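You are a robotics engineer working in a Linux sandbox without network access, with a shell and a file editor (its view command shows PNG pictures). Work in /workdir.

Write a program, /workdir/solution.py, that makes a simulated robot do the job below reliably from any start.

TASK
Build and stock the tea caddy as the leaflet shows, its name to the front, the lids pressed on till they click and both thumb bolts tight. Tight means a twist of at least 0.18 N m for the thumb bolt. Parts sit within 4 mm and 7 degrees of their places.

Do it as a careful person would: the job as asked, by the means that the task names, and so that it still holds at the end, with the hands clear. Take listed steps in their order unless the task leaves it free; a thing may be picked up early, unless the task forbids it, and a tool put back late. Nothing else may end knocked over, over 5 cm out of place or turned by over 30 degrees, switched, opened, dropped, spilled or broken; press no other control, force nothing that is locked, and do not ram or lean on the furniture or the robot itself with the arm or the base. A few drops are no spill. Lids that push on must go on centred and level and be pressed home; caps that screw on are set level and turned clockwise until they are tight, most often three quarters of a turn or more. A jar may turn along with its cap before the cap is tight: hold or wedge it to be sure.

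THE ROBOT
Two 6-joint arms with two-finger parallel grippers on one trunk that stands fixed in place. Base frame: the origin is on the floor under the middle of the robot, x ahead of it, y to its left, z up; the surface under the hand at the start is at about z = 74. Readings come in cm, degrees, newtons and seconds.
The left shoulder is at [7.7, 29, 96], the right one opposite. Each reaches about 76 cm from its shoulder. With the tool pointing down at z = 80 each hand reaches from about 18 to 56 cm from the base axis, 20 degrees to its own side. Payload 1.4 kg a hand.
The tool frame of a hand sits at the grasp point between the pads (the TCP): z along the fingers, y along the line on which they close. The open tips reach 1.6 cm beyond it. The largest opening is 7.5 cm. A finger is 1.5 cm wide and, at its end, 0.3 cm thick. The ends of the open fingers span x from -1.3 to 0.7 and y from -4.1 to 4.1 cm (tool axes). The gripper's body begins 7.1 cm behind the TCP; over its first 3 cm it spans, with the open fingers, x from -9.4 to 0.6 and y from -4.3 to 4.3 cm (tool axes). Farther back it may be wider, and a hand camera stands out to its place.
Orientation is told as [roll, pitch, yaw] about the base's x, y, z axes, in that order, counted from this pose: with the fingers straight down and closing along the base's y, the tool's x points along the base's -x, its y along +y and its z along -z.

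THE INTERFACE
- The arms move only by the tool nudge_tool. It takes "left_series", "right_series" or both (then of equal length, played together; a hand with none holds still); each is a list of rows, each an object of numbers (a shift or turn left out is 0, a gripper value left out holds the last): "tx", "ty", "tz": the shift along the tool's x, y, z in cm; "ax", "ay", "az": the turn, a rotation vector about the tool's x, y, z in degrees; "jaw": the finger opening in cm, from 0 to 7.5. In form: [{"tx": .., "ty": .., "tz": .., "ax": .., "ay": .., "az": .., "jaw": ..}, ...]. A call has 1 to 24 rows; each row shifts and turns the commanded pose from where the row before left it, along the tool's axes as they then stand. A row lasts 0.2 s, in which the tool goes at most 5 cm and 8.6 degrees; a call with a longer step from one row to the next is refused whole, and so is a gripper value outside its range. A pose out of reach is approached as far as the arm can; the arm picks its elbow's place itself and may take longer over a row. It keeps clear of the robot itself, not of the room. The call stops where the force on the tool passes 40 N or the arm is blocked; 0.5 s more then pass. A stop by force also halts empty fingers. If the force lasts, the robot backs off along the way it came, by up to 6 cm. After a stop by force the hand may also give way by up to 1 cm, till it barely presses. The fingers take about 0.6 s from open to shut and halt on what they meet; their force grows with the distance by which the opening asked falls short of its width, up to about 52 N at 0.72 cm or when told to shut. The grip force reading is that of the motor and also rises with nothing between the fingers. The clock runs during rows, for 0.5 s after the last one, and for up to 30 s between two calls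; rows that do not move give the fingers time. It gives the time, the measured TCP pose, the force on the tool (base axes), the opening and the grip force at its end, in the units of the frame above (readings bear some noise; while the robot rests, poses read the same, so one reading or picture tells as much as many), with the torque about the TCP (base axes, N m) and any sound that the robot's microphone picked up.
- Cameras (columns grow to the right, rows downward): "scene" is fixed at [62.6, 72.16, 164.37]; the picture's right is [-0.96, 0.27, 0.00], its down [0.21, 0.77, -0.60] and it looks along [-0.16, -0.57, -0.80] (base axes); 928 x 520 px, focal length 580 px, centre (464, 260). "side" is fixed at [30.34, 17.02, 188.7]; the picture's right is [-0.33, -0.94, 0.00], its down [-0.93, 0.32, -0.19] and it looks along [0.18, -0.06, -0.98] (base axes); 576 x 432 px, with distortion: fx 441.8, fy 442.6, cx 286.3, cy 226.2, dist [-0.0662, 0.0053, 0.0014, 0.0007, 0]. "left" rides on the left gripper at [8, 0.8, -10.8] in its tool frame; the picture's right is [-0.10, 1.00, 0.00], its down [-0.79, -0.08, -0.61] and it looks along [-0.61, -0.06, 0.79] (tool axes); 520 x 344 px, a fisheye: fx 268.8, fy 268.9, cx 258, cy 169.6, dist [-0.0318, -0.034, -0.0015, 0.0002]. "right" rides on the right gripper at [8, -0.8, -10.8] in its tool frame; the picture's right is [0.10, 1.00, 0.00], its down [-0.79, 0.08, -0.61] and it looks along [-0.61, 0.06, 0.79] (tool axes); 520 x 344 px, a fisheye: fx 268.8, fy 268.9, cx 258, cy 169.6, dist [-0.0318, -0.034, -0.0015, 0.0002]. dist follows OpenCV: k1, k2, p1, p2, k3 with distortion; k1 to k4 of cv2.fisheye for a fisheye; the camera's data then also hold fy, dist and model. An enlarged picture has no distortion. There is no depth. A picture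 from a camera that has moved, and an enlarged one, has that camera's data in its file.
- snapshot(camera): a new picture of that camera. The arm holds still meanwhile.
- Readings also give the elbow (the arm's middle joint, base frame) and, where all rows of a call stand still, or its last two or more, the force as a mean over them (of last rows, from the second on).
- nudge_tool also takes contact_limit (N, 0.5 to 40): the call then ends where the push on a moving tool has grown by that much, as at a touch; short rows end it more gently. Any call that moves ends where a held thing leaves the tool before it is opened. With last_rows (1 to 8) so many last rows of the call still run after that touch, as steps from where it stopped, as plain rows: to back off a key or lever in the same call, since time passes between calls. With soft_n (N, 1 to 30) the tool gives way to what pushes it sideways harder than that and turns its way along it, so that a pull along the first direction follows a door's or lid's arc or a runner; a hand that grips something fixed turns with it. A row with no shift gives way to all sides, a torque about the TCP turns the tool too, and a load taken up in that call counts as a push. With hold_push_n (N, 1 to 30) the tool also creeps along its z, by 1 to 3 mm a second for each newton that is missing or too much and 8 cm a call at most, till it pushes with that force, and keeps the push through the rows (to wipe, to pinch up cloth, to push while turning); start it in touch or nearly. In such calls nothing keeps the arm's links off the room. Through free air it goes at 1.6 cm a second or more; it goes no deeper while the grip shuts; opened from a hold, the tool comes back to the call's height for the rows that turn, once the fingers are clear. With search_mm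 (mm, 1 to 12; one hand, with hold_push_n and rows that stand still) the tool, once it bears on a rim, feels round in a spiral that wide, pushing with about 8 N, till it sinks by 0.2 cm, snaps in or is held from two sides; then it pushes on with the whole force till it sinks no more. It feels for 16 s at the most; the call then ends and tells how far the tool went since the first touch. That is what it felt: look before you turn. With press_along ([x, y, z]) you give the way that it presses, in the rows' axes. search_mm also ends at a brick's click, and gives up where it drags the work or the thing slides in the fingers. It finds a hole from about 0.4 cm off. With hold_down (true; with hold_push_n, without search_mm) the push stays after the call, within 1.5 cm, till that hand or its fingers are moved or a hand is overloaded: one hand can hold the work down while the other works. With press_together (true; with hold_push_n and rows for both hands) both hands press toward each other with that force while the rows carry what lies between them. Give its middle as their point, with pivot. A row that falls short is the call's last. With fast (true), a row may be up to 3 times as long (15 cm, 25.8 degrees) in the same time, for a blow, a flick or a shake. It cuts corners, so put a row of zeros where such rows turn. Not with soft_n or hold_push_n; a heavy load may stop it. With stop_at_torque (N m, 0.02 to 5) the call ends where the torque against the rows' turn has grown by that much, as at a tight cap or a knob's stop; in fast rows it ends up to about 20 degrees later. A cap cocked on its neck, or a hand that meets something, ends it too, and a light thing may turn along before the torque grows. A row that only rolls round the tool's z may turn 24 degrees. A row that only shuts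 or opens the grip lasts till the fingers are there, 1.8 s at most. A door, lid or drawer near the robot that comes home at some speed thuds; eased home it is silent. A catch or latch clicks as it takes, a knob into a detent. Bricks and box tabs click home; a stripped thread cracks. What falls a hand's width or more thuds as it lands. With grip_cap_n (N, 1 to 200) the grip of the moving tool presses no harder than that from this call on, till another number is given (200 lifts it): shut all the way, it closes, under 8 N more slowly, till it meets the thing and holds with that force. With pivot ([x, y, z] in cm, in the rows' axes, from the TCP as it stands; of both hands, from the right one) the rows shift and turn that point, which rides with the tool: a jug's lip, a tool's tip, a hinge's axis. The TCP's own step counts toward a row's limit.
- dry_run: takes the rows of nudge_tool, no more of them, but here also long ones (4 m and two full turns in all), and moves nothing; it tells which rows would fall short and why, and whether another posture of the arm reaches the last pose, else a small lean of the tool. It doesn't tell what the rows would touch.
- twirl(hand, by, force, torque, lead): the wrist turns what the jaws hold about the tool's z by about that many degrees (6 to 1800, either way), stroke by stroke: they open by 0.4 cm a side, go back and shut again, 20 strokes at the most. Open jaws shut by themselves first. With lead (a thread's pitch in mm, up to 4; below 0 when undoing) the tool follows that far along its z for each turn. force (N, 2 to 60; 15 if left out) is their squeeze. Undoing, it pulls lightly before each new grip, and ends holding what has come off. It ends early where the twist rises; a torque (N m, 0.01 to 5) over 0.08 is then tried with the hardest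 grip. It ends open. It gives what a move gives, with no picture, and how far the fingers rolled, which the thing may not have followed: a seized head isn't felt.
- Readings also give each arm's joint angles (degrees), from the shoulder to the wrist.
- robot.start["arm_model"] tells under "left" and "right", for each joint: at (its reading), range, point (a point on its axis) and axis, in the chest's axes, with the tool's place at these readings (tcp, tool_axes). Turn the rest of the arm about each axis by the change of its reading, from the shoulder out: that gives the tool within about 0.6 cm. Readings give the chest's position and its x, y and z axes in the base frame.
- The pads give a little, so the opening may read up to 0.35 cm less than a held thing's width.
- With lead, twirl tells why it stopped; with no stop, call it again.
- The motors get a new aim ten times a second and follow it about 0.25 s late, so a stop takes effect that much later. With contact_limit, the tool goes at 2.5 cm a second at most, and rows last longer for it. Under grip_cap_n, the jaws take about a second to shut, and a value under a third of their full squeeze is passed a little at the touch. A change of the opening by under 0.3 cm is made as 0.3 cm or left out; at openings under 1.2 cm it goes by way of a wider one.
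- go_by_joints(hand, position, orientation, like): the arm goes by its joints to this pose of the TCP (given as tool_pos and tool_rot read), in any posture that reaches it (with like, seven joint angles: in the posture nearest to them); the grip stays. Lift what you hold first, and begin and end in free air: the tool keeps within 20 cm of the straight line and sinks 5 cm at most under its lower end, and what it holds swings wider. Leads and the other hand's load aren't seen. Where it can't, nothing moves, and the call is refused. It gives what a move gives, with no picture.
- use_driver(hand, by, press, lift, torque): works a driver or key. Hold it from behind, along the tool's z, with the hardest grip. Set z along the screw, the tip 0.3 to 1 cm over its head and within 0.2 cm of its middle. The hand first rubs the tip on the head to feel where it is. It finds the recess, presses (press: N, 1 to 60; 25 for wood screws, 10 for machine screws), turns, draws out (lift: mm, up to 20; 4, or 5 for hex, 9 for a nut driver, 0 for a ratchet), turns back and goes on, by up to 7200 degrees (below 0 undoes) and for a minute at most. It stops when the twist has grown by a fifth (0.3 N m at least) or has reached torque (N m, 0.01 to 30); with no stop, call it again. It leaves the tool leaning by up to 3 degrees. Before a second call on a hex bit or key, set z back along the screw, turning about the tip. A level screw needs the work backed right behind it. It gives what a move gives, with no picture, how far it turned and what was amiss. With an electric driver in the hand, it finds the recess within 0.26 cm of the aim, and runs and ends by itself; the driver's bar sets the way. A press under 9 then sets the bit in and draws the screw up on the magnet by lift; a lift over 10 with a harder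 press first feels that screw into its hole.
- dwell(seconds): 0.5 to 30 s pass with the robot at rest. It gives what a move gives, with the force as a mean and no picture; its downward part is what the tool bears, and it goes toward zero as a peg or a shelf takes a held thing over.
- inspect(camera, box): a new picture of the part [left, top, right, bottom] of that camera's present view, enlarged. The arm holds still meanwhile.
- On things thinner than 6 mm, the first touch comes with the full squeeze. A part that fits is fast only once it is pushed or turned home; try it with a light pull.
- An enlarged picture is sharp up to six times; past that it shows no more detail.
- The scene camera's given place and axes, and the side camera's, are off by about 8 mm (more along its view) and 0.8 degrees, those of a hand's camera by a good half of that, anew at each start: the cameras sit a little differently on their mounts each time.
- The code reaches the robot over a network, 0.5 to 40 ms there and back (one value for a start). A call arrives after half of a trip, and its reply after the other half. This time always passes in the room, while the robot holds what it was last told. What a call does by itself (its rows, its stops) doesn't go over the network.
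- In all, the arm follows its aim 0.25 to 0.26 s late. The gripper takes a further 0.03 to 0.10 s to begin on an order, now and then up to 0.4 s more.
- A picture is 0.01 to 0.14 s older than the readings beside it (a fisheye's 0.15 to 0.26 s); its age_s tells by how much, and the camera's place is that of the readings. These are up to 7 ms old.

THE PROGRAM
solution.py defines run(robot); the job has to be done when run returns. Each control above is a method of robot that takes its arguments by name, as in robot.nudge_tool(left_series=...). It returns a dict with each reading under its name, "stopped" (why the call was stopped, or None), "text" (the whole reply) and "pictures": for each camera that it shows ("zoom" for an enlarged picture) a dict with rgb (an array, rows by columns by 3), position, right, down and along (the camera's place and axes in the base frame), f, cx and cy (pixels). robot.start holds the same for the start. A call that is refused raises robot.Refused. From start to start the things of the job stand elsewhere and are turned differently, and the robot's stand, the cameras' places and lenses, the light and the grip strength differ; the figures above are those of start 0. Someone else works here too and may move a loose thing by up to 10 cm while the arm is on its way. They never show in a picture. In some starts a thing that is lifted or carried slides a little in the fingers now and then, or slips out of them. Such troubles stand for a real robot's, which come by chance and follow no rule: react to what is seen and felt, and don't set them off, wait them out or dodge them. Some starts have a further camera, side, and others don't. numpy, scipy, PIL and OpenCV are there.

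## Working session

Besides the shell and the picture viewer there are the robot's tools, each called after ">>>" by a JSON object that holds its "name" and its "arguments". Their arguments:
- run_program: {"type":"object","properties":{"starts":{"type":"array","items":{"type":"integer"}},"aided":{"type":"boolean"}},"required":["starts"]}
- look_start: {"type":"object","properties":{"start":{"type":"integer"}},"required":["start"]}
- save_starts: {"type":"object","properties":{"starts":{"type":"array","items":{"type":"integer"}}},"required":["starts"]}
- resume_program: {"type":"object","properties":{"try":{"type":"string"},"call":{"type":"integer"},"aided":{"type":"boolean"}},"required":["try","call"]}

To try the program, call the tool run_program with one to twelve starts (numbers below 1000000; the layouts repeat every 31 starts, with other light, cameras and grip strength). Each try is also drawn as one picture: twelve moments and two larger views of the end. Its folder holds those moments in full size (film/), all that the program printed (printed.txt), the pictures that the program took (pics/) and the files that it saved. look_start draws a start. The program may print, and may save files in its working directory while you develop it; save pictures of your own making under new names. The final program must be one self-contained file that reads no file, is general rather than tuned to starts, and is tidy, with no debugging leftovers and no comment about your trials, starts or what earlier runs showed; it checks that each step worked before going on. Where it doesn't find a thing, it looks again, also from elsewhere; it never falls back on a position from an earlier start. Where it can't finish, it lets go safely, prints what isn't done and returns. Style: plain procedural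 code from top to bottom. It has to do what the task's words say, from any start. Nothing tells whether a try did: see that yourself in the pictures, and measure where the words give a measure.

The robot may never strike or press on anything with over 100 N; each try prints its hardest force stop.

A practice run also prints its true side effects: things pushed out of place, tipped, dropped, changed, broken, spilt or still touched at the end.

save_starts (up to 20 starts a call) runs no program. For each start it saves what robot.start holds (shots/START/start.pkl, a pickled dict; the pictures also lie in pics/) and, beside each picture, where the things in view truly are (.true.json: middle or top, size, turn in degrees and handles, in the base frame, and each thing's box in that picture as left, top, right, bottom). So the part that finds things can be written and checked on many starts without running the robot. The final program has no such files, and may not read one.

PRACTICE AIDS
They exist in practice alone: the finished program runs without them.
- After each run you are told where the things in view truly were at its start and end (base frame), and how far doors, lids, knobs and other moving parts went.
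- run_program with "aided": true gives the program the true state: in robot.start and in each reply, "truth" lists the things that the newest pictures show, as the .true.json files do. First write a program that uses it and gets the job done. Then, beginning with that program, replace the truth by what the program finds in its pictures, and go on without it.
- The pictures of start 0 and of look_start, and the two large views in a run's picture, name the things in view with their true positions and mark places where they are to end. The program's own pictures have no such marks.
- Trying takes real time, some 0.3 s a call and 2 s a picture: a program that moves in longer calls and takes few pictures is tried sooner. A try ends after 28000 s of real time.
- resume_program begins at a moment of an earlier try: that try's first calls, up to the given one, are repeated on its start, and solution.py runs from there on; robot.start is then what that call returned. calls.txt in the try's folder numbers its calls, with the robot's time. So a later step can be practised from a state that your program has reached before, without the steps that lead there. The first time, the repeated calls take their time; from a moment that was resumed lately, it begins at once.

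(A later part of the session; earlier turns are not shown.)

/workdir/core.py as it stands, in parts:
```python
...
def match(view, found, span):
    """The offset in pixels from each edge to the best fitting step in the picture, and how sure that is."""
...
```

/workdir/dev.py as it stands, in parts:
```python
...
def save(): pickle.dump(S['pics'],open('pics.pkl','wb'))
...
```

```bash
cd /workdir && sed -n 1790,1900p solution.py
```

```text
    A tilted hand that is just told to go down pushes outward too, and tips the tin. So each joint is led by as much
    as it gives way under an upright push; the wrist by no more than the robot allows before it takes it for blocked.
    """
    lid, side = hand["holds"], hand["side"]
    for most in np.repeat([[15, 9], [15, 7.5], [15, 5.5]], 3, axis=1):
        q = hand["on"]["q"]
        give = np.degrees([(forward(q, side) - forward(q + 0.01 * a, side))[2, 3] for a in np.eye(6)]) / STIFFNESS
        for force in range(6, 34, 3):
            pushing = forward(q + np.clip(force * give, -most, most), side)
            if has_clicked(lid) and force > 18 or not send(hand, [pushing] * 3):
                break
        send(hand, [forward(q, side)] * 2)
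        if has_clicked(lid):
            break


def touched(seat):
    """Allows for the push that a part may have given to what its seat is in."""
    if seat["on"]:
        loosen(base_of(seat["on"]), sliding(0.2, 0.7))


def wriggle(hand, seat):
    """Poses that let the held thing down on a small helix, so that it finds its way in under a light touch.

    Where it bears on a rim, the hand tends to skid away from the arm's foot; the poses lean against that.
    """
    inward, poses = unit((FOOT * [1, SIDE[hand["side"]], 1] - hand["T"][:3, 3]) * [1, 1, 0]), []
    for part in np.linspace(0, 1, 47)[1:]:
        angle, fade = 8 * np.pi * part, min(1, 8 * (1 - part))
        size, depth = min(3 * part, fade), np.interp(part, [0, 0.1, 0.85, 1], [-0.2, 0.15, 0.55, 0.9])
        aside = spin(0.6 * size * np.sin(1.5 * angle), 0.25 * size * np.array([np.cos(angle), np.sin(angle), 0]))
        pose = held_at(hand, dict(seat, local=seat["local"] @ aside), max(seat["sunk"] - depth, 0))
        poses.append(raised(pose, 0.5 * fade * np.clip(depth, 0, 0.5), inward))
    return poses


def line_up(hand, seat):
    """Brings the held thing just over its seat's rim. False if it stays off to a side."""
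    thing, sunk = hand["holds"], seat["sunk"]
    for _ in range(3):
        free = settle(hand, held_at(hand, seat, sunk + 0.4), carry(thing["local"], foot_points(thing)), 0.07, 5)
        measure_held(hand, 0.3 if free else 1, sunk > 0, not free)
        if off_seat(thing, seat)[0] < (0.12 if sunk else 0.4):
            break
    return off_seat(thing, seat)[0] < 0.4


def insert(hand, seat, early):
    """Lets the held thing down into its seat till it is early cm short of home. False if it won't go in."""
    thing, sunk = hand["holds"], seat["sunk"]
    entered, lid = max(sunk - 0.9, early), thing["kind"] == "lid" and sunk > 0
    within = max(sunk - 0.45, entered + 0.35)
    # The robot's own search would swivel a divider in the fingers, or a lid in a tilted hand, so there it comes last.
    gently = "divider" in thing["kind"] and sunk > 0 or lid and tool_angles(hand["T"])[1] > 27
    for attempt in range(6):
        if line_up(hand, seat):
            straight = line(held_at(hand, seat, sunk + 0.4), held_at(hand, seat, entered), 0.35)
            drive(hand, wriggle(hand, seat) if gently and not (lid and attempt % 2) else straight, True)
            if off_seat(thing, seat)[1] > within and (attempt > 3 or not gently):
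                press(hand, 8, search_mm=4)
                press(hand, 1, 8)
                touched(seat)
                measure_held(hand, 1, True, True)
            aside, height = off_seat(thing, seat)
            if has_clicked(thing) or aside < 0.5 and -0.5 < height < within:
                home = held_at(hand, seat, early or -0.4)
                drive(hand, line(held_at(hand, seat, max(height, early)), home, 0.5), True)
                if thing["kind"] == "bolt" and not is_home(thing, seat):
                    drive(hand, wriggle(hand, dict(seat, local=raised(seat["local"], -0.4), sunk=0.7)), True)
                touched(seat)
                if lid:
                    click_home(hand)
                if lid or off_seat(thing, seat)[1] < early + 0.35:
                    return True
        drive(hand, line(hand["T"], raised(hand["T"], max(sunk + 1.2 - off_seat(thing, seat)[1], 0.5))))
        touched(seat)
        measure_held(hand, 1, True, True)
        if joint_room(joints_for(hand, held_at(hand, seat, sunk + 0.4))) < 2.5:
            break
    return False


def carry_to(hand, seat):
    """Brings the held thing over a seat. Gives the seat turned as the thing will sit, and how early to let go."""
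    thing = hand["holds"]
    for _ in range(3):
        _, H, early = place_stance(hand, thing, seat_pose(seat), seat["sunk"], inv(thing["local"]))
        if H is None:
            break
        seat = dict(seat, local=seat["local"] @ inv(seat_pose(seat)) @ raised(H, -early) @ thing["local"])
        arrived = travel(hand, within_reach(hand, held_at(hand, seat, seat["sunk"] + 2.2)))
        measure_held(hand, 1, seat["sunk"] > 0, not arrived)
        if arrived and (seat["on"] is None or sight(hand, seat["on"])):
            return seat, early
        if seat["on"] and not relocate([base_of(seat["on"])["kind"]]):
            break
    return None, 0


def place(hand, seat):
    """Puts the held thing into a seat and looks whether it is in. If it won't go in, it stays in the hand."""
    seat, early = carry_to(hand, seat)
    return seat is not None and insert(hand, seat, early) and let_go(hand, seat)


def way_stations(thing, goal, seats):
    """Seats where a thing on its way to the goal can be left for a new grip."""
    kind = thing["kind"]
    if kind in ("long divider", "short divider", "bolt"):
        holder, places, sunk = HOLDERS[kind]
```

```bash
cd /workdir && sed -n 2170,2304p solution.py
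```

```text
            twist = run_down(seat, bolt, *plan)
            gap = bolt_gap(hand, seat, bolt)
            drive(hand, line(hand["T"], raised(hand["T"], 3)))
            if twist > TIGHT and gap < 0.3:
                print(f"Bolt tight: {twist:.2f} N m.")
                return True
    return False


# ---------------------------------------------------------------- the name to the front

def lettering(hand, tray):
    """The share of light marks in the middle of the tray's near face, beyond that at its ends; None if unseen."""
    x, z = np.meshgrid(np.arange(-11, 11, 0.1), np.arange(0.6, 3.4, 0.1))
    face = np.stack([x, 0 * x - 6.65, z], -1)
    view = take_view(hand["side"], carry(tray["T"], face[::6, ::20].reshape(-1, 3)))
    if not (view and register(view)):
        return None
    P, eye = carry(tray["T"], face), view["camera"]["T"][:3, 3]
    uv, depth = project(view, P), cast(whole_scene(), eye, unit(P - eye).reshape(-1, 3))[0]
    seen = in_picture(view, uv) & (depth.reshape(x.shape) > norm(P - eye) - 0.3)
    middle, ends = seen & (np.abs(x) < 5), seen & (np.abs(x) > 7)
    if min(middle.mean(), ends.mean()) < 0.15:
        return None
    level = sample(view["image"], uv)[..., :2].mean(-1)
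    light = level > 1.2 * np.median(level[middle | ends])
    return light[middle].mean() - light[ends].mean()


def shows_name(tray):
    """Whether the name is on the face toward the robot; None if that face can't be seen."""
    if tray["T"][1, 0] > 0:
        put(tray, tray["T"] @ spin(180), None, sliding(0.3, 0.5))
    for number in (2, 1):
        for hand in STATE["hands"].values():
            travel(hand, lookout(hand, number), 7.5)
            search([take_view(hand["side"])])
        shares = [share for hand in STATE["hands"].values() if (share := lettering(hand, tray)) is not None]
        if shares:
            return bool(max(shares) > 0.1)
    return None


def half_turn(hand, H, G, start, turn, rise):
    """The hand's way from its grip H on the tray: up, away from the leaflet, round, and back over the tray's place."""
    near = frame((38, 10 * SIDE[hand["side"]], TABLE + rise), start[:3, :3])
    first, last = [within_reach(hand, raised(T, rise)) for T in (H, start @ spin(turn) @ G)]
    circle = [near @ spin(turn * part) @ G for part in np.linspace(0.12, 0.88, 28)]
    return [first] + line(first, circle[0], 1.5) + circle[1:] + line(circle[-1], last, 1.5)


def plan_turn(tray):
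    """The best way for one hand to turn the tray round by a long wall: a move with a path, or None.

    To reach the far wall the fingers may have to come aslant or askew; the tray squares up as it is lifted.
    """
    start, scene, tips, best = tray["T"], known([tray]), GRIPS["tray"][1], dict(cost=np.inf)
    opening, points = wide_opening(GRIPS["tray"][0]), surface(tray["shape"], 0.3)
    for slant, skew, along, tilt, wall, flip, hand in itertools.product(
            (0, 6, 12, 17), (0, -6, 6), (0, -2.5, 2.5), (0, -12, 12), (-TRAY_WALL, TRAY_WALL), (0, 180),
            STATE["hands"].values()):
        G = spin(flip, (0, wall, 0)) @ grip_pose(tilt, along, tips)
        H = start @ frame((0, wall, tips + 0.025 * slant), rot([slant, 0, skew])) @ frame((0, -wall, -tips)) @ G
        cost, end = slant / 8 + abs(skew) / 4 + abs(along) / 2 + abs(tilt) / 30, start @ spin(180) @ G
        cost += sum(stance(hand, [T], 3, opening, scene)[0] for T in (H, end)) if cost < best["cost"] else 0
        for rise, turn in itertools.product((7, 10, 13, 16), (180, -180)) if cost < best["cost"] else ():
            path = half_turn(hand, H, G, start, turn, rise)
            if (min(joint_room(joints_for(hand, T)) for T in path[::2]) > 1
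                    and clearance([T @ inv(G) for T in path[::2]], points, scene + [PLATE]) > 2):
                best = dict(new_move(cost, hand, tray, start, H, end), path=path)
                break
    return best if best["cost"] < np.inf else None


def name_to_front():
    """Sees to it that the tray's name faces the robot. False if it doesn't in the end."""
    tray = things_of("tray")[0]
    for _ in range(4):
        named = shows_name(tray) if relocate(["tray"]) else None
        if named is not False:
            return bool(named)
        move = plan_turn(tray)
        if not move:
            return False
        hand, path, seat = move["hand"], move["path"], dict(on=None, local=tray["T"] @ spin(180), sunk=0)
        park(STATE["hands"][OTHER[hand["side"]]], path[::6])
        try:
            if pick(move):
                if not (drive(hand, line(hand["T"], path[0]) + path) and measure_held(hand, 2, False, True)
                        and insert(hand, seat, 0)):
                    return False
                let_go(hand, seat)
        except Dropped:
            find_dropped(hand, [])
    return False


# ---------------------------------------------------------------- the job

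def build():
    """Does the leaflet's steps in their order, till one fails. Gives those that are left undone."""
    seats = all_seats()
    steps = ["name to the front"] + [seat["kind"] + " in place" for seat in seats] + ["bolt tight"] * 2
    survey(least=3)
    if not things_of("tray")[0]["known"]:
        return steps
    STATE["front"] = min(corners_of(thing)[:, 0].min() for thing in known())
    if not name_to_front():
        return steps
    for number, seat in enumerate(seats):
        if not fill(seat, seats):
            return steps[1 + number:]
        print(f"{steps[1 + number].capitalize()} after {STATE['reply']['time']:.0f} s.")
    return ["bolt tight" for seat in seats[-2:] if not tighten(seat)]


def withdraw(hand):
    """Takes a hand away from the work. What it still holds is first let down till it rests on something."""
    if hand["holds"]:
        hand["holds"] = None
        press(hand, 3, 24)
        set_jaw(hand, 7.5)
        drive(hand, line(hand["T"], within_reach(hand, raised(hand["T"], 5))))
    travel(hand, lookout(hand, 0), 7.5)


def run(robot):
    set_up(robot)
    try:
        undone = build()
    except robot.Refused as refusal:
        undone = [f"all that was left when the robot refused a call ({refusal})"]
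    for hand in sorted(STATE["hands"].values(), key=lambda hand: hand["parked"] is not None):
        withdraw(hand)
    print("Not done: " + ", ".join(undone) + "." if undone else "The tea caddy is built and stocked.")
```

```bash
cd /workdir && grep -n "def raised" -A4 solution.py && grep -n "def held_at" -A6 solution.py && grep -n "def is_home" -A10 solution.py && sed -n 1,40p mock.py | head -60
```

```text
47:def raised(T, height, way=UP):
48-    return frame(height * way) @ T
49-
50-
51-def screw(x):
1765:def held_at(hand, seat, height):
1766-    """The hand's pose that has the held thing so high over its seat."""
1767-    return raised(seat_pose(seat), height) @ inv(hand["holds"]["local"])
1768-
1769-
1770-def off_seat(thing, seat):
1771-    """How far a thing's underside is off its seat: sideways, and up."""
1777:def is_home(thing, seat):
1778-    aside, height = off_seat(thing, seat)
1779-    return aside < 0.55 and height < 0.35
1780-
1781-
1782-def has_clicked(thing):
1783-    """Whether the thing is a lid that has been heard to snap in since it was picked up."""
1784-    return thing["kind"] == "lid" and any(sound in STATE["heard"] for sound in ("snap", "click"))
1785-
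1786-
1787-def click_home(hand):
"""Control-flow smoke test: ideal arms, no vision."""
import sys,os,time,pickle
exec(open('/workdir/core.py').read())
def look(hand,thing,*a,**k): return .9
def take_view(*a,**k): return None
def lies_as_believed(*a): return True
def survey(*a,**k): return True
FRICTION=FRICTION*0
def search(v):
    for t in STATE['things']: t['lost']=False
exec(open('/workdir/src/x_dev.py').read().split("def look(hand,thing")[0]+"def drive(hand,path"+open('/workdir/src/x_dev.py').read().split("def drive(hand,path")[1].split("def packed")[0])
class Mock:
    def __init__(s): s.T={k:h['on']['read'].copy() for k,h in STATE['hands'].items()}; s.o={k:7.5 for k in SIDE}; s.t=0; s.turn=0; s.text=''; s.stop=None
    def reply(s):
        r=dict(time=s.t,text=s.text,stopped=s.stop,pictures={})
        for k in SIDE:
            y,t,ro=tool_angles(s.T[k]); r.update({k+'_tool_pos':s.T[k][:3,3].tolist(),k+'_tool_rot':[ro,-t,y],k+'_opening':s.o[k],k+'_ft_force':[0,0,0],k+'_ft_torque':[0,0,.3*(s.turn>700 and s.o[k]<3)]})
        return r
    def nudge_tool(s,**k):
        DEV['calls']+=1; s.text=''; s.stop=None; s.t+=.5
        for side in SIDE:
            rows=k.get(side+'_series',[]); assert len(rows)<=24; f=3 if k.get('fast') else 1
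            for row in rows:
                x=np.array([row.get(n,0) for n in('tx','ty','tz','ax','ay','az')]); assert norm(x[:3])<=5*f and norm(x[3:])<=8.6*f,x
                s.T[side]=s.T[side]@screw(x); s.t+=.2
                if 'stop_at_torque' in k:
                    s.turn+=abs(x[5])
                    if s.turn>700: s.stop='torque'; break
                if 'jaw' in row:
                    h=STATE['hands'][side]; p=carry(h['T'],PAD); near=[t for t in known() if t['kind'] in GRIPS and (np.abs(np.clip(q:=carry(inv(t['T']),p),t['shape']['low'],t['shape']['high'])-q)<.85).all()]
                    w=[h['width'] for t in near if h['width']<s.o[side]+.1]
                    s.o[side]=max([row['jaw']]+w[-1:])
            if rows and 'hold_push_n' in k: s.text='heard: snap'
        return s.reply()
def start(s):
    STATE.clear(); STATE.update(pickle.load(open(f'/workdir/tmp/S{s}.pkl','rb'))); STATE['heard']=''
    for t in STATE['things']: t.update(shape=SHAPES[t['kind']],sunk=HOLDERS[t['kind']][2] if t['kind'] in HOLDERS else 0,lost=False,done=False)
    for h in STATE['hands'].values(): h.update(parked=None,adrift=True,aim=h['on']['read'],holds=None,width=0)
    for h in STATE['hands'].values(): h['shape']=gripper_shape(7.5)
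    m=STATE['robot']=Mock(); DEV.update(log=open(f'/workdir/tmp/mock{s}.txt','w'),calls=0); STATE['reply']=m.reply()
```

```bash
cd /workdir && export OMP_NUM_THREADS=1 && (time timeout 400 python3 mock.py 4 0 2>&1 | tail -30); cmp core.py solution.py && echo same
```

```text
Bolt tight: 0.30 N m.
Bolt tight: 0.30 N m.
4 ............XXX....... 1599 2351 real 55
Bolt tight: 0.30 N m.
Bolt tight: 0.30 N m.
0 ............XXX....... 1679 2667 real 140
same
real	3m16.397s
user	3m15.567s
sys	0m0.334s
```

>>> {"name": "run_program", "arguments": {"starts": [20,21,22,23], "aided": false}}

```text
start 20: the program ran to its end; ended at 1388 s after 936 calls; force stops 0; side effects: none; picture: runs/045_start20/film.png
truly, at the start (base frame, cm): tea caddy middle [41.7, 8.7, 76.0], turned -88.0 degrees; long divider middle [29.4, 11.2, 75.8], turned -93.0 degrees; short divider middle [46.8, -12.3, 75.8], turned -90.0 degrees; short divider middle [46.8, -16.5, 75.8], turned -90.0 degrees; short divider middle [46.8, -20.7, 75.8], turned -90.0 degrees; sugar carton middle [21.9, -22.5, 76.3], turned -121.0 degrees; coffee carton middle [28.1, -31.0, 76.3], turned 177.0 degrees; creamer carton middle [64.4, -26.6, 76.3], turned -156.0 degrees; cocoa carton middle [34.4, -15.5, 76.3], turned -76.0 degrees; black tea tin middle [28.0, 50.3, 77.7], turned -101.0 degrees; green tea tin middle [53.8, 23.2, 77.7], turned -118.0 degrees; camomile tin middle [56.6, 45.6, 77.7], turned -3.0 degrees; spoon beaker middle [56.0, 3.0, 77.7], turned -55.0 degrees; handle post middle [46.0, -26.5, 79.2], turned -90.0 degrees; handle post middle [46.0, -32.1, 79.2], turned -90.0 degrees; handle bar middle [21.4, 9.2, 75.0], turned -93.0 degrees
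truly, at the end (base frame, cm): tea caddy middle [41.7, 8.8, 76.0], turned -89.0 degrees; long divider middle [41.7, 8.8, 76.6], turned -89.0 degrees; short divider middle [41.6, 14.6, 76.6], turned -89.0 degrees; short divider middle [41.8, 8.8, 76.6], turned -89.0 degrees; short divider middle [41.9, 3.0, 76.6], turned -89.0 degrees; sugar carton middle [38.6, 17.4, 77.5], turned -89.0 degrees; coffee carton middle [38.9, 11.6, 77.5], turned -179.0 degrees; creamer carton middle [39.0, 5.9, 77.5], turned 0.0 degrees; cocoa carton middle [39.0, 0.0, 77.5], turned 1.0 degrees; black tea tin middle [44.3, 17.5, 78.9], turned -160.0 degrees; green tea tin middle [44.6, 11.8, 78.9], turned -160.0 degrees; camomile tin middle [44.8, 6.1, 78.9], turned -74.0 degrees; spoon beaker middle [44.9, 0.1, 78.9], turned -87.0 degrees; handle post middle [41.4, 22.9, 81.6], turned 1.0 degrees; handle post middle [42.1, -5.4, 81.6], turned -89.0 degrees; handle bar middle [41.7, 8.7, 86.8], turned -89.0 degrees
Long divider in place after 101 s.
Short divider in place after 155 s.
Short divider in place after 224 s.
Short divider in place after 263 s.
Sugar in place after 328 s.
Coffee in place after 372 s.
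Creamer in place after 422 s.
Cocoa in place after 460 s.
Black tea in place after 500 s.
Green tea in place after 530 s.
Camomile in place after 566 s.
Beaker in place after 602 s.
Lid in place after 644 s.
Lid in place after 683 s.
Lid in place after 746 s.
Post in place after 820 s.
Post in place after 859 s.
Bar in place after 913 s.
Bolt in place after 965 s.
Bolt in place after 1005 s.
Bolt tight: 0.50 N m.
Bolt tight: 0.52 N m.
The tea caddy is built and stocked.

start 21: the program ran to its end; ended at 1473 s after 1035 calls; force stops 0; side effects: none; picture: runs/045_start21/film.png
truly, at the start (base frame, cm): tea caddy middle [41.5, 9.0, 76.0], turned -89.0 degrees; long divider middle [29.1, 2.8, 75.8], turned -92.0 degrees; short divider middle [46.8, -12.3, 75.8], turned -90.0 degrees; short divider middle [46.8, -16.5, 75.8], turned -90.0 degrees; short divider middle [46.8, -20.7, 75.8], turned -90.0 degrees; sugar carton middle [54.1, -5.4, 76.3], turned 16.0 degrees; coffee carton middle [27.6, -33.8, 76.3], turned 159.0 degrees; creamer carton middle [34.7, -22.6, 76.3], turned 149.0 degrees; cocoa carton middle [22.9, -22.7, 76.3], turned 65.0 degrees; black tea tin middle [66.0, 33.3, 77.7], turned 104.0 degrees; green tea tin middle [44.5, 31.6, 77.7], turned 144.0 degrees; camomile tin middle [54.4, 33.3, 77.7], turned 45.0 degrees; spoon beaker middle [50.9, 51.3, 77.7], turned 130.0 degrees; handle post middle [44.0, -26.8, 79.2], turned -85.0 degrees; handle post middle [44.5, -32.4, 79.2], turned -85.0 degrees; handle bar middle [23.4, 13.5, 75.0], turned -89.0 degrees
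truly, at the end (base frame, cm): tea caddy middle [41.3, 9.1, 76.0], turned -89.0 degrees; long divider middle [41.3, 9.1, 76.6], turned -89.0 degrees; short divider middle [41.3, 14.9, 76.6], turned -89.0 degrees; short divider middle [41.3, 9.0, 76.6], turned -89.0 degrees; short divider middle [41.5, 3.2, 76.6], turned -89.0 degrees; sugar carton middle [38.3, 17.7, 77.5], turned 91.0 degrees; coffee carton middle [38.4, 12.1, 77.5], turned -179.0 degrees; creamer carton middle [38.5, 6.1, 77.5], turned -178.0 degrees; cocoa carton middle [38.7, 0.3, 77.5], turned 91.0 degrees; black tea tin middle [44.2, 17.8, 78.9], turned 90.0 degrees; green tea tin middle [44.1, 11.9, 78.9], turned 86.0 degrees; camomile tin middle [44.3, 6.1, 78.9], turned -9.0 degrees; spoon beaker middle [44.4, 0.5, 78.9], turned 42.0 degrees; handle post middle [41.1, 23.3, 81.6], turned 1.0 degrees; handle post middle [41.6, -5.1, 81.6], turned -89.0 degrees; handle bar middle [41.3, 9.1, 86.8], turned -89.0 degrees
Long divider in place after 101 s.
Short divider in place after 172 s.
Short divider in place after 221 s.
Short divider in place after 269 s.
Sugar in place after 314 s.
Coffee in place after 361 s.
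Creamer in place after 459 s.
Cocoa in place after 527 s.
Black tea in place after 560 s.
Green tea in place after 600 s.
Camomile in place after 636 s.
Beaker in place after 675 s.
Lid in place after 715 s.
Lid in place after 750 s.
Lid in place after 799 s.
Post in place after 881 s.
Post in place after 924 s.
Bar in place after 965 s.
Bolt in place after 1020 s.
Bolt in place after 1073 s.
Bolt tight: 0.41 N m.
Bolt tight: 0.40 N m.
The tea caddy is built and stocked.

start 22: the program ran to its end; ended at 1649 s after 1148 calls; force stops 0; side effects: none; picture: runs/045_start22/film.png
truly, at the start (base frame, cm): tea caddy middle [46.3, 13.1, 76.0], turned -89.0 degrees; long divider middle [34.7, 10.2, 75.8], turned -89.0 degrees; short divider middle [53.6, -8.5, 75.8], turned -95.0 degrees; short divider middle [53.2, -12.6, 75.8], turned -95.0 degrees; short divider middle [52.8, -16.8, 75.8], turned -95.0 degrees; sugar carton middle [60.6, 17.9, 76.3], turned -8.0 degrees; coffee carton middle [32.5, -9.7, 76.3], turned -132.0 degrees; creamer carton middle [48.3, -34.8, 76.3], turned -34.0 degrees; cocoa carton middle [41.0, -21.9, 76.3], turned -69.0 degrees; black tea tin middle [54.7, 36.3, 77.7], turned 164.0 degrees; green tea tin middle [40.9, 56.9, 77.7], turned -64.0 degrees; camomile tin middle [67.5, 39.9, 77.7], turned 104.0 degrees; spoon beaker middle [56.7, 55.7, 77.7], turned -127.0 degrees; handle post middle [58.0, -24.3, 79.2], turned -86.0 degrees; handle post middle [58.4, -29.9, 79.2], turned -86.0 degrees; handle bar middle [28.2, 13.6, 75.0], turned -87.0 degrees
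truly, at the end (base frame, cm): tea caddy middle [45.5, 13.5, 76.0], turned -92.0 degrees; long divider middle [45.5, 13.5, 76.6], turned -92.0 degrees; short divider middle [45.8, 19.4, 76.6], turned -92.0 degrees; short divider middle [45.5, 13.6, 76.6], turned -92.0 degrees; sugar carton middle [43.0, 22.4, 77.5], turned -2.0 degrees; coffee carton middle [42.7, 16.5, 77.5], turned 178.0 degrees; creamer carton middle [42.5, 10.8, 77.5], turned 88.0 degrees; cocoa carton middle [42.3, 5.0, 77.5], turned -2.0 degrees; black tea tin middle [48.7, 22.1, 78.9], turned 146.0 degrees; green tea tin middle [48.4, 16.5, 78.9], turned -163.0 degrees; camomile tin middle [48.3, 10.6, 78.9], turned 24.0 degrees; spoon beaker middle [48.2, 4.7, 78.9], turned 140.0 degrees; handle post middle [46.1, 27.7, 81.6], turned -1.0 degrees; handle post middle [45.0, -0.7, 81.6], turned -92.0 degrees; handle bar middle [45.5, 13.5, 86.8], turned -92.0 degrees; tin lid middle [48.4, 16.5, 83.2], turned -139.0 degrees
Long divider in place after 89 s.
Short divider in place after 138 s.
Short divider in place after 186 s.
Short divider in place after 235 s.
Sugar in place after 278 s.
Coffee in place after 565 s.
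Creamer in place after 614 s.
Cocoa in place after 657 s.
Black tea in place after 702 s.
Green tea in place after 736 s.
Camomile in place after 780 s.
Beaker in place after 824 s.
Lid in place after 862 s.
Lid in place after 899 s.
Lid in place after 939 s.
Post in place after 1021 s.
Post in place after 1058 s.
Bar in place after 1096 s.
Bolt in place after 1206 s.
Bolt in place after 1254 s.
Bolt tight: 0.42 N m.
Bolt tight: 0.38 N m.
The tea caddy is built and stocked.

start 23: the program ran to its end; ended at 1491 s after 1009 calls; force stops 0; side effects: none; picture: runs/045_start23/film.png
truly, at the start (base frame, cm): tea caddy middle [42.5, 10.8, 76.0], turned -86.0 degrees; long divider middle [28.2, 11.5, 75.8], turned -87.0 degrees; short divider middle [41.5, -14.2, 75.8], turned -120.0 degrees; short divider middle [39.4, -17.9, 75.8], turned -120.0 degrees; short divider middle [37.3, -21.5, 75.8], turned -120.0 degrees; sugar carton middle [21.7, -31.4, 76.3], turned 92.0 degrees; coffee carton middle [20.5, -20.1, 76.3], turned -77.0 degrees; creamer carton middle [42.9, -32.0, 76.3], turned 20.0 degrees; cocoa carton middle [34.6, -32.4, 76.3], turned -87.0 degrees; black tea tin middle [56.4, -3.7, 77.7], turned -179.0 degrees; green tea tin middle [43.2, 44.3, 77.7], turned 22.0 degrees; camomile tin middle [56.7, 21.0, 77.7], turned -93.0 degrees; spoon beaker middle [42.0, 34.7, 77.7], turned -83.0 degrees; handle post middle [54.6, -29.0, 79.2], turned -73.0 degrees; handle post middle [56.2, -34.3, 79.2], turned -73.0 degrees; handle bar middle [21.5, 7.2, 75.0], turned 87.0 degrees
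truly, at the end (base frame, cm): tea caddy middle [42.5, 10.9, 76.0], turned -86.0 degrees; long divider middle [42.5, 10.9, 76.6], turned -86.0 degrees; short divider middle [42.2, 16.7, 76.6], turned -86.0 degrees; short divider middle [42.5, 10.9, 76.6], turned -86.0 degrees; short divider middle [42.9, 5.1, 76.6], turned -86.0 degrees; sugar carton middle [39.1, 19.4, 77.5], turned -177.0 degrees; coffee carton middle [39.4, 13.6, 77.5], turned -87.0 degrees; creamer carton middle [39.9, 7.8, 77.5], turned 93.0 degrees; cocoa carton middle [40.3, 2.1, 77.5], turned 4.0 degrees; black tea tin middle [44.8, 19.7, 78.9], turned -176.0 degrees; green tea tin middle [45.1, 13.8, 78.9], turned -46.0 degrees; camomile tin middle [45.6, 8.1, 78.9], turned -133.0 degrees; spoon beaker middle [46.1, 2.3, 78.9], turned -139.0 degrees; handle post middle [41.6, 25.1, 81.6], turned 3.0 degrees; handle post middle [43.4, -3.3, 81.6], turned -86.0 degrees; handle bar middle [42.5, 10.9, 86.8], turned 94.0 degrees
Long divider in place after 120 s.
Short divider in place after 165 s.
Short divider in place after 209 s.
Short divider in place after 273 s.
Sugar in place after 352 s.
Coffee in place after 430 s.
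Creamer in place after 483 s.
Cocoa in place after 519 s.
Black tea in place after 562 s.
Green tea in place after 599 s.
Camomile in place after 632 s.
Beaker in place after 683 s.
Lid in place after 718 s.
Lid in place after 757 s.
Lid in place after 815 s.
Post in place after 895 s.
Post in place after 939 s.
Bar in place after 986 s.
Bolt in place after 1072 s.
Bolt in place after 1115 s.
Bolt tight: 0.44 N m.
Bolt tight: 0.48 N m.
The tea caddy is built and stocked.
```

View /workdir/runs/045_start22/film.png

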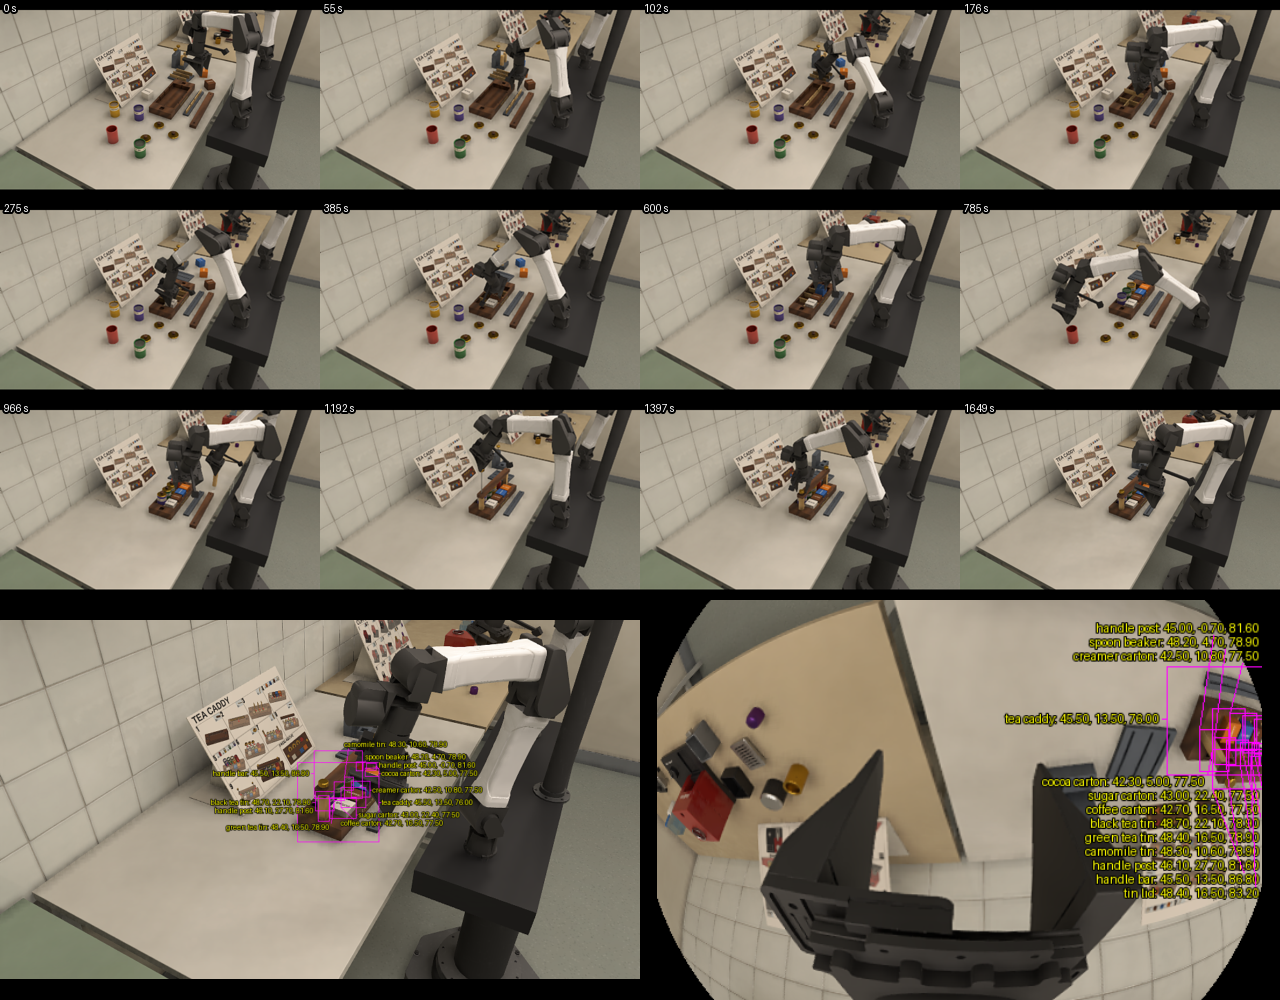

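```bash
cd /workdir && ls runs/045_start22 runs/045_start22/film && tail -5 runs/045_start22/calls.txt && ls runs/045_start22/pics | wc -l
```

```text
runs/045_start22:
calls.txt
film
film.png
pics
printed.txt
solution.py

runs/045_start22/film:
00_0s.png
01_55s.png
02_102s.png
03_176s.png
04_275s.png
05_385s.png
06_600s.png
07_785s.png
08_966s.png
09_1192s.png
10_1397s.png
11_1649s.png
1144 1635.2 s inspect
1145 1637.4 s nudge_tool
1146 1642.8 s nudge_tool
1147 1644.3 s nudge_tool
1148 1648.9 s nudge_tool
824
```

```bash
cd /workdir && awk '$2>270 && $2<570' runs/045_start22/calls.txt | awk '{printf "%s:%s:%s  ", $1,$2,substr($4,1,4)}' | fold -w 220; echo; ls runs/045_start22/pics | grep png | tail -30 | tr '\n' ' '; head -c 600 runs/045_start22/calls.txt
```

```text
189:270.5:nudg  190:270.5:snap  191:270.5:insp  192:273.0:nudg  193:274.7:nudg  194:276.0:nudg  195:277.6:nudg  196:277.6:snap  197:282.8:nudg  198:282.8:snap  199:285.1:nudg  200:285.1:snap  201:286.4:nudg  202:287.3:nu
dg  203:288.6:nudg  204:290.5:nudg  205:291.9:nudg  206:291.9:snap  207:297.3:nudg  208:297.3:snap  209:297.3:insp  210:298.2:snap  211:299.7:nudg  212:300.7:nudg  213:301.6:nudg  214:302.5:nudg  215:303.4:nudg  216:303.
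5:snap  217:303.5:insp  218:303.5:insp  219:306.3:nudg  220:323.0:nudg  221:325.1:nudg  222:325.1:snap  223:325.2:insp  224:327.4:nudg  225:327.4:snap  226:327.4:insp  227:329.3:nudg  228:330.3:nudg  229:331.2:nudg  230:
332.1:nudg  231:333.0:nudg  232:333.0:snap  233:333.1:insp  234:335.1:nudg  235:336.1:nudg  236:337.0:nudg  237:337.9:nudg  238:338.8:nudg  239:338.9:snap  240:338.9:insp  241:341.5:nudg  242:342.5:nudg  243:343.4:nudg  
244:344.3:nudg  245:345.2:nudg  246:345.2:snap  247:345.3:insp  248:347.6:nudg  249:364.5:nudg  250:366.6:nudg  251:366.6:snap  252:366.7:insp  253:368.8:nudg  254:368.9:snap  255:368.9:insp  256:370.9:nudg  257:371.8:nu
dg  258:372.7:nudg  259:373.6:nudg  260:374.6:nudg  261:374.6:snap  262:374.6:insp  263:376.6:nudg  264:377.5:nudg  265:378.4:nudg  266:379.4:nudg  267:380.3:nudg  268:380.3:snap  269:380.4:insp  270:382.9:nudg  271:384.
8:nudg  272:386.2:nudg  273:386.2:snap  274:386.2:insp  275:388.2:nudg  276:389.1:nudg  277:390.0:nudg  278:390.1:snap  279:390.1:insp  280:392.0:nudg  281:392.9:nudg  282:393.9:nudg  283:394.8:nudg  284:395.7:nudg  285:
395.7:snap  286:395.8:insp  287:398.3:nudg  288:415.5:nudg  289:417.6:nudg  290:417.6:snap  291:417.6:insp  292:419.4:nudg  293:420.4:nudg  294:420.4:snap  295:420.4:insp  296:422.0:nudg  297:422.9:nudg  298:423.8:nudg  
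299:424.8:nudg  300:425.7:nudg  301:425.7:snap  302:425.7:insp  303:427.3:nudg  304:428.2:nudg  305:429.2:nudg  306:430.1:nudg  307:431.0:nudg  308:431.0:snap  309:431.1:insp  310:432.8:nudg  311:433.7:nudg  312:434.6:nu
dg  313:435.6:nudg  314:436.5:nudg  315:436.5:snap  316:436.5:insp  317:438.8:nudg  318:455.7:nudg  319:457.9:nudg  320:457.9:snap  321:457.9:insp  322:459.9:nudg  323:460.8:nudg  324:460.8:snap  325:460.9:insp  326:462.
7:nudg  327:463.6:nudg  328:464.5:nudg  329:465.5:nudg  330:466.4:nudg  331:466.4:snap  332:466.4:insp  333:468.4:nudg  334:469.3:nudg  335:470.2:nudg  336:471.1:nudg  337:472.1:nudg  338:472.1:snap  339:472.1:insp  340:
474.2:nudg  341:475.1:nudg  342:476.1:nudg  343:477.0:nudg  344:477.9:nudg  345:477.9:snap  346:478.0:insp  347:480.3:nudg  348:495.9:nudg  349:498.1:nudg  350:498.1:snap  351:498.1:insp  352:498.1:insp  353:500.2:nudg  
354:500.2:snap  355:500.3:insp  356:507.7:nudg  357:508.8:nudg  358:510.3:nudg  359:511.2:nudg  360:513.0:nudg  361:513.0:snap  362:513.0:snap  363:513.0:snap  364:513.0:snap  365:518.0:nudg  366:518.0:snap  367:520.2:nu
dg  368:520.2:snap  369:521.5:nudg  370:522.4:nudg  371:523.7:nudg  372:524.6:nudg  373:525.6:nudg  374:527.3:nudg  375:528.6:nudg  376:528.6:snap  377:534.3:nudg  378:534.4:snap  379:534.4:insp  380:535.2:snap  381:536.
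7:nudg  382:537.7:nudg  383:538.6:nudg  384:539.5:nudg  385:540.4:nudg  386:540.5:snap  387:540.5:insp  388:543.1:nudg  389:557.6:nudg  390:559.7:nudg  391:559.8:snap  392:559.8:insp  393:559.8:insp  394:562.2:nudg  395:
563.1:nudg  396:564.7:nudg  397:564.7:snap  
924_right.png 927_left.png 929_left.png 934_left.png 936_left.png 937_zoom.png 938_left.png 942_left.png 943_zoom.png 950_left.png 951_zoom.png 956_left.png 957_zoom.png 959_left.png 961_right.png 963_right.png 968_right.png 970_right.png 971_zoom.png 972_zoom.png 973_right.png 979_right.png 980_zoom.png 981_zoom.png 987_right.png 988_zoom.png 989_zoom.png 994_right.png 995_zoom.png 998_right.png 1 4.7 s nudge_tool
2 7.8 s nudge_tool
3 7.8 s snapshot
4 8.1 s snapshot
5 8.4 s snapshot
6 8.4 s snapshot
7 25.9 s nudge_tool
8 30.5 s nudge_tool
9 30.5 s snapshot
10 30.5 s snapshot
11 30.5 s snapshot
12 30.6 s snapshot
13 35.6 s nudge_tool
14 39.4 s nudge_tool
15 39.4 s snapshot
16 39.4 s snapshot
17 42.6 s nudge_tool
18 42.6 s snapshot
19 45.4 s nudge_tool
20 45.4 s snapshot
21 45.7 s inspect
22 46.0 s inspect
23 50.4 s nudge_tool
24 50.4 s snapshot
25 55.4 s nudge_tool
26 55.4 s snapshot
27 55.5 s inspect
28 55.5 s inspect
29 58.8 s nudge_tool
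30 58.8 s snapshot
31 58.8 s inspect
32 58.8 s
```

```bash
cd /workdir && cat > endsheet.py <<'E'
import sys,glob,os,re
from PIL import Image, ImageDraw
runs=sys.argv[2:]
W,H=400,300
sheet=Image.new('RGB',(W*4,H*len(runs)))
for r,run in enumerate(runs):
    pics=sorted(glob.glob(f'runs/{run}/pics/*.png'),key=lambda p:int(re.match(r'\d+',os.path.basename(p)).group()))
    last=pics[-1:]+pics[-4:-3]+pics[-9:-8]
    film=sorted(glob.glob(f'runs/{run}/film/*.png'))[-1]
    for c,p in enumerate(last+[film]):
        im=Image.open(p).convert('RGB'); im.thumbnail((W,H)); sheet.paste(im,(c*W,r*H))
        ImageDraw.Draw(sheet).text((c*W+3,r*H+3),run[-7:]+' '+os.path.basename(p),fill=(255,255,0))
sheet.save(sys.argv[1])
E
python3 endsheet.py tmp/end045.png 045_start20 045_start21 045_start22 045_start23
```

```text
(no output)
```

View /workdir/tmp/end045.png

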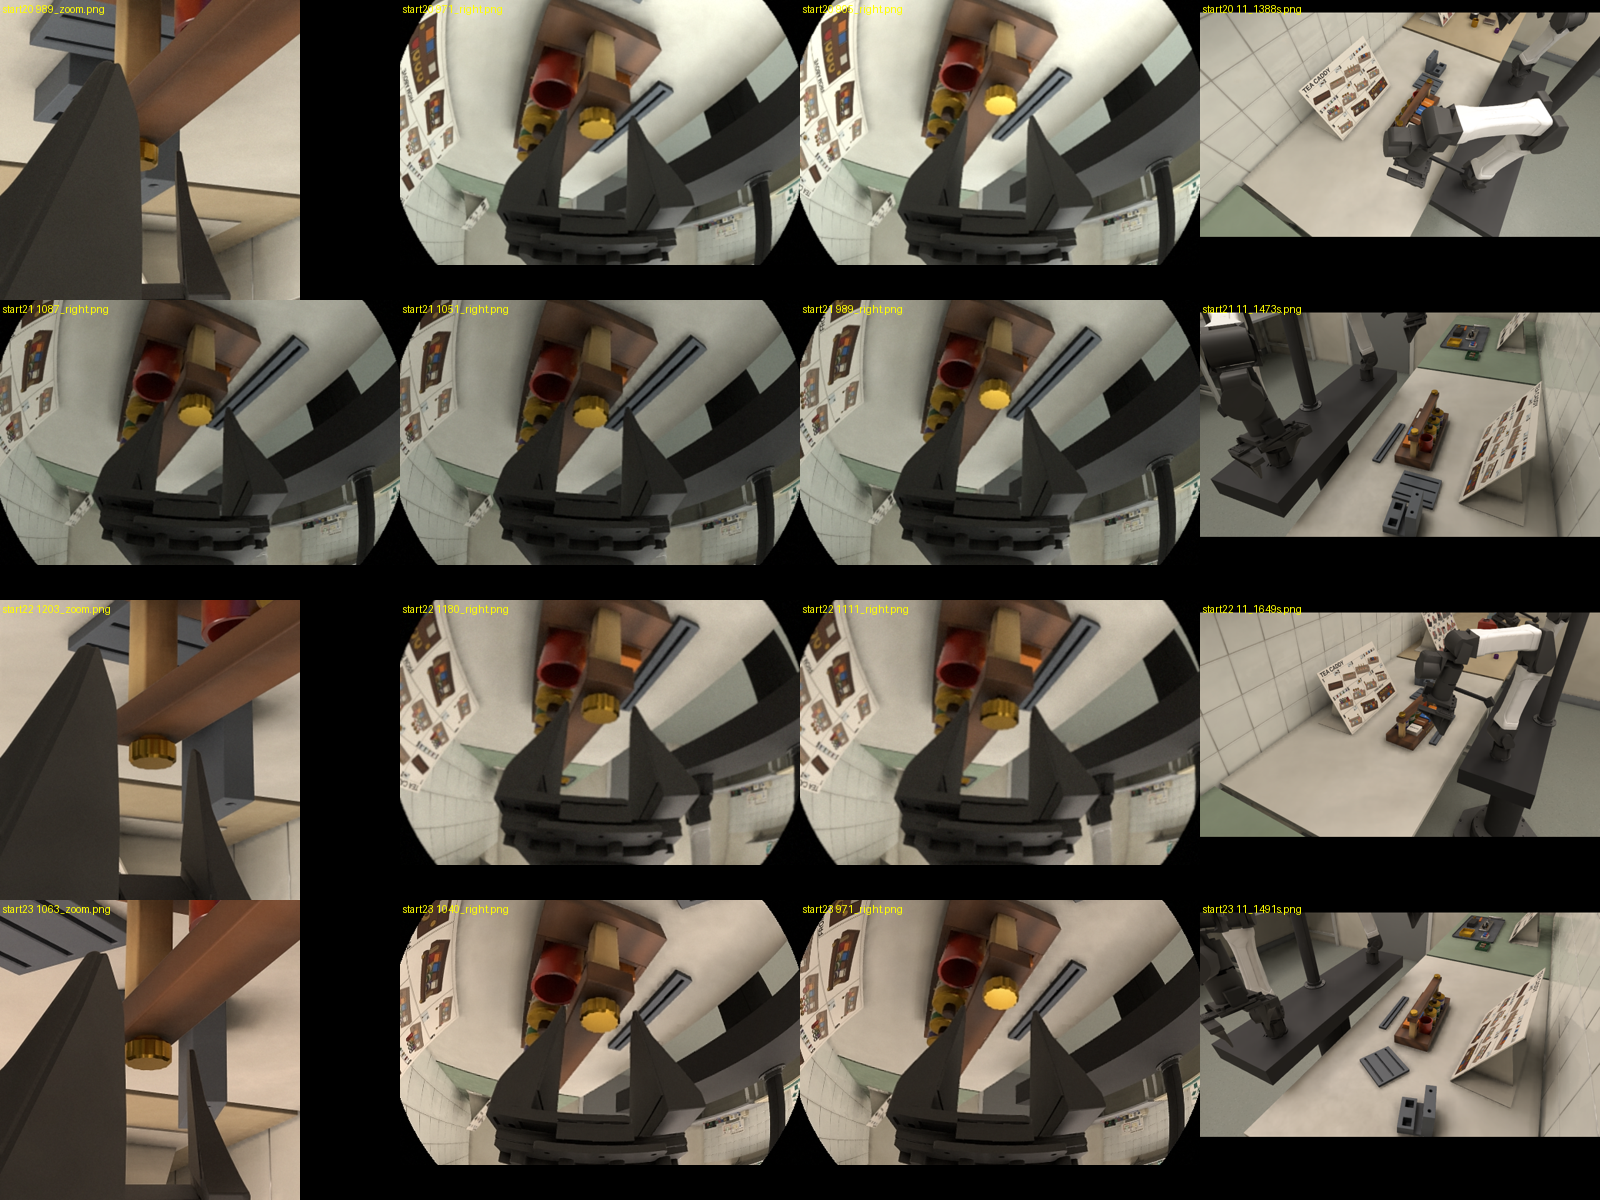

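```bash
cd /workdir && ls runs/045_start22/pics | grep png | awk -F_ '$1>=200 && $1<=420' | sort -n | tr '\n' ' '; cat > sheet2.py <<'E'
import sys,glob,os,re
from PIL import Image, ImageDraw
out,run=sys.argv[1:3]; names=sys.argv[3:]
W,H=400,300; n=len(names); cols=4
sheet=Image.new('RGB',(W*cols,H*((n+cols-1)//cols)))
for i,name in enumerate(names):
    p=glob.glob(f'runs/{run}/pics/{int(name):03d}_*.png')[0]
    im=Image.open(p).convert('RGB'); im.thumbnail((W,H)); sheet.paste(im,(i%cols*W,i//cols*H))
    ImageDraw.Draw(sheet).text((i%cols*W+3,i//cols*H+3),os.path.basename(p),fill=(255,255,0))
sheet.save(out)
E
```

```text
200_zoom.png 202_left.png 204_left.png 209_left.png 211_left.png 212_zoom.png 213_left.png 217_left.png 218_zoom.png 224_left.png 226_left.png 228_left.png 235_left.png 237_left.png 238_zoom.png 239_left.png 245_left.png 246_zoom.png 247_zoom.png 253_left.png 254_zoom.png 256_left.png 257_zoom.png 263_left.png 264_zoom.png 270_left.png 271_zoom.png 278_left.png 279_zoom.png 284_left.png 285_zoom.png 287_left.png 288_zoom.png 294_left.png 295_zoom.png 301_left.png 302_zoom.png 307_left.png 308_zoom.png 312_left.png 313_zoom.png 319_left.png 320_zoom.png 325_left.png 326_zoom.png 329_left.png 330_zoom.png 336_left.png 337_zoom.png 343_left.png 344_zoom.png 350_left.png 351_zoom.png 356_left.png 357_zoom.png 360_left.png 361_zoom.png 368_left.png 369_zoom.png 375_left.png 376_zoom.png 382_left.png 383_zoom.png 388_left.png 389_zoom.png 390_zoom.png 392_left.png 393_zoom.png 399_scene.png 400_right.png 401_left.png 402_side.png 404_left.png 406_left.png 414_left.png 416_left.png 417_zoom.png 418_left.png 
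```

```bash
cd /workdir && python3 sheet2.py tmp/c22.png 045_start22 228 239 245 246 253 254 263 278 284 285 319 325 350 356 388 389 399 401 404 414 && sed -n '/^def fill/,/^def /p' solution.py | head -70
```

```text
def fill(seat, seats):
    """Brings a part of the right kind into the seat. False if that can't be done."""
    failed, kind = [], seat["kind"]
    for thing in candidates(kind):
        if sits_in(thing, seat):
            thing["done"] = True
            return True
    for _ in range(30):
        relocate([kind, "tray"] + [HOLDERS[kind][0]] if kind in HOLDERS else [kind, "tray"])
        move = choose_move(seat, seats, failed)
        if any(move["cost"] > (4.5 if thing["T"][0, 3] > 72 else 99) and drag(thing) for thing in candidates(kind)):
            continue
        if move["cost"] == np.inf or len(failed) > 8:
            return False
        reached = carry_out(move)
        if reached is seat:
            move["thing"]["done"] = True
            return True
        if is_held(move["thing"]):
            return False
        failed += [] if reached else [move]
    return False


def all_seats():
```

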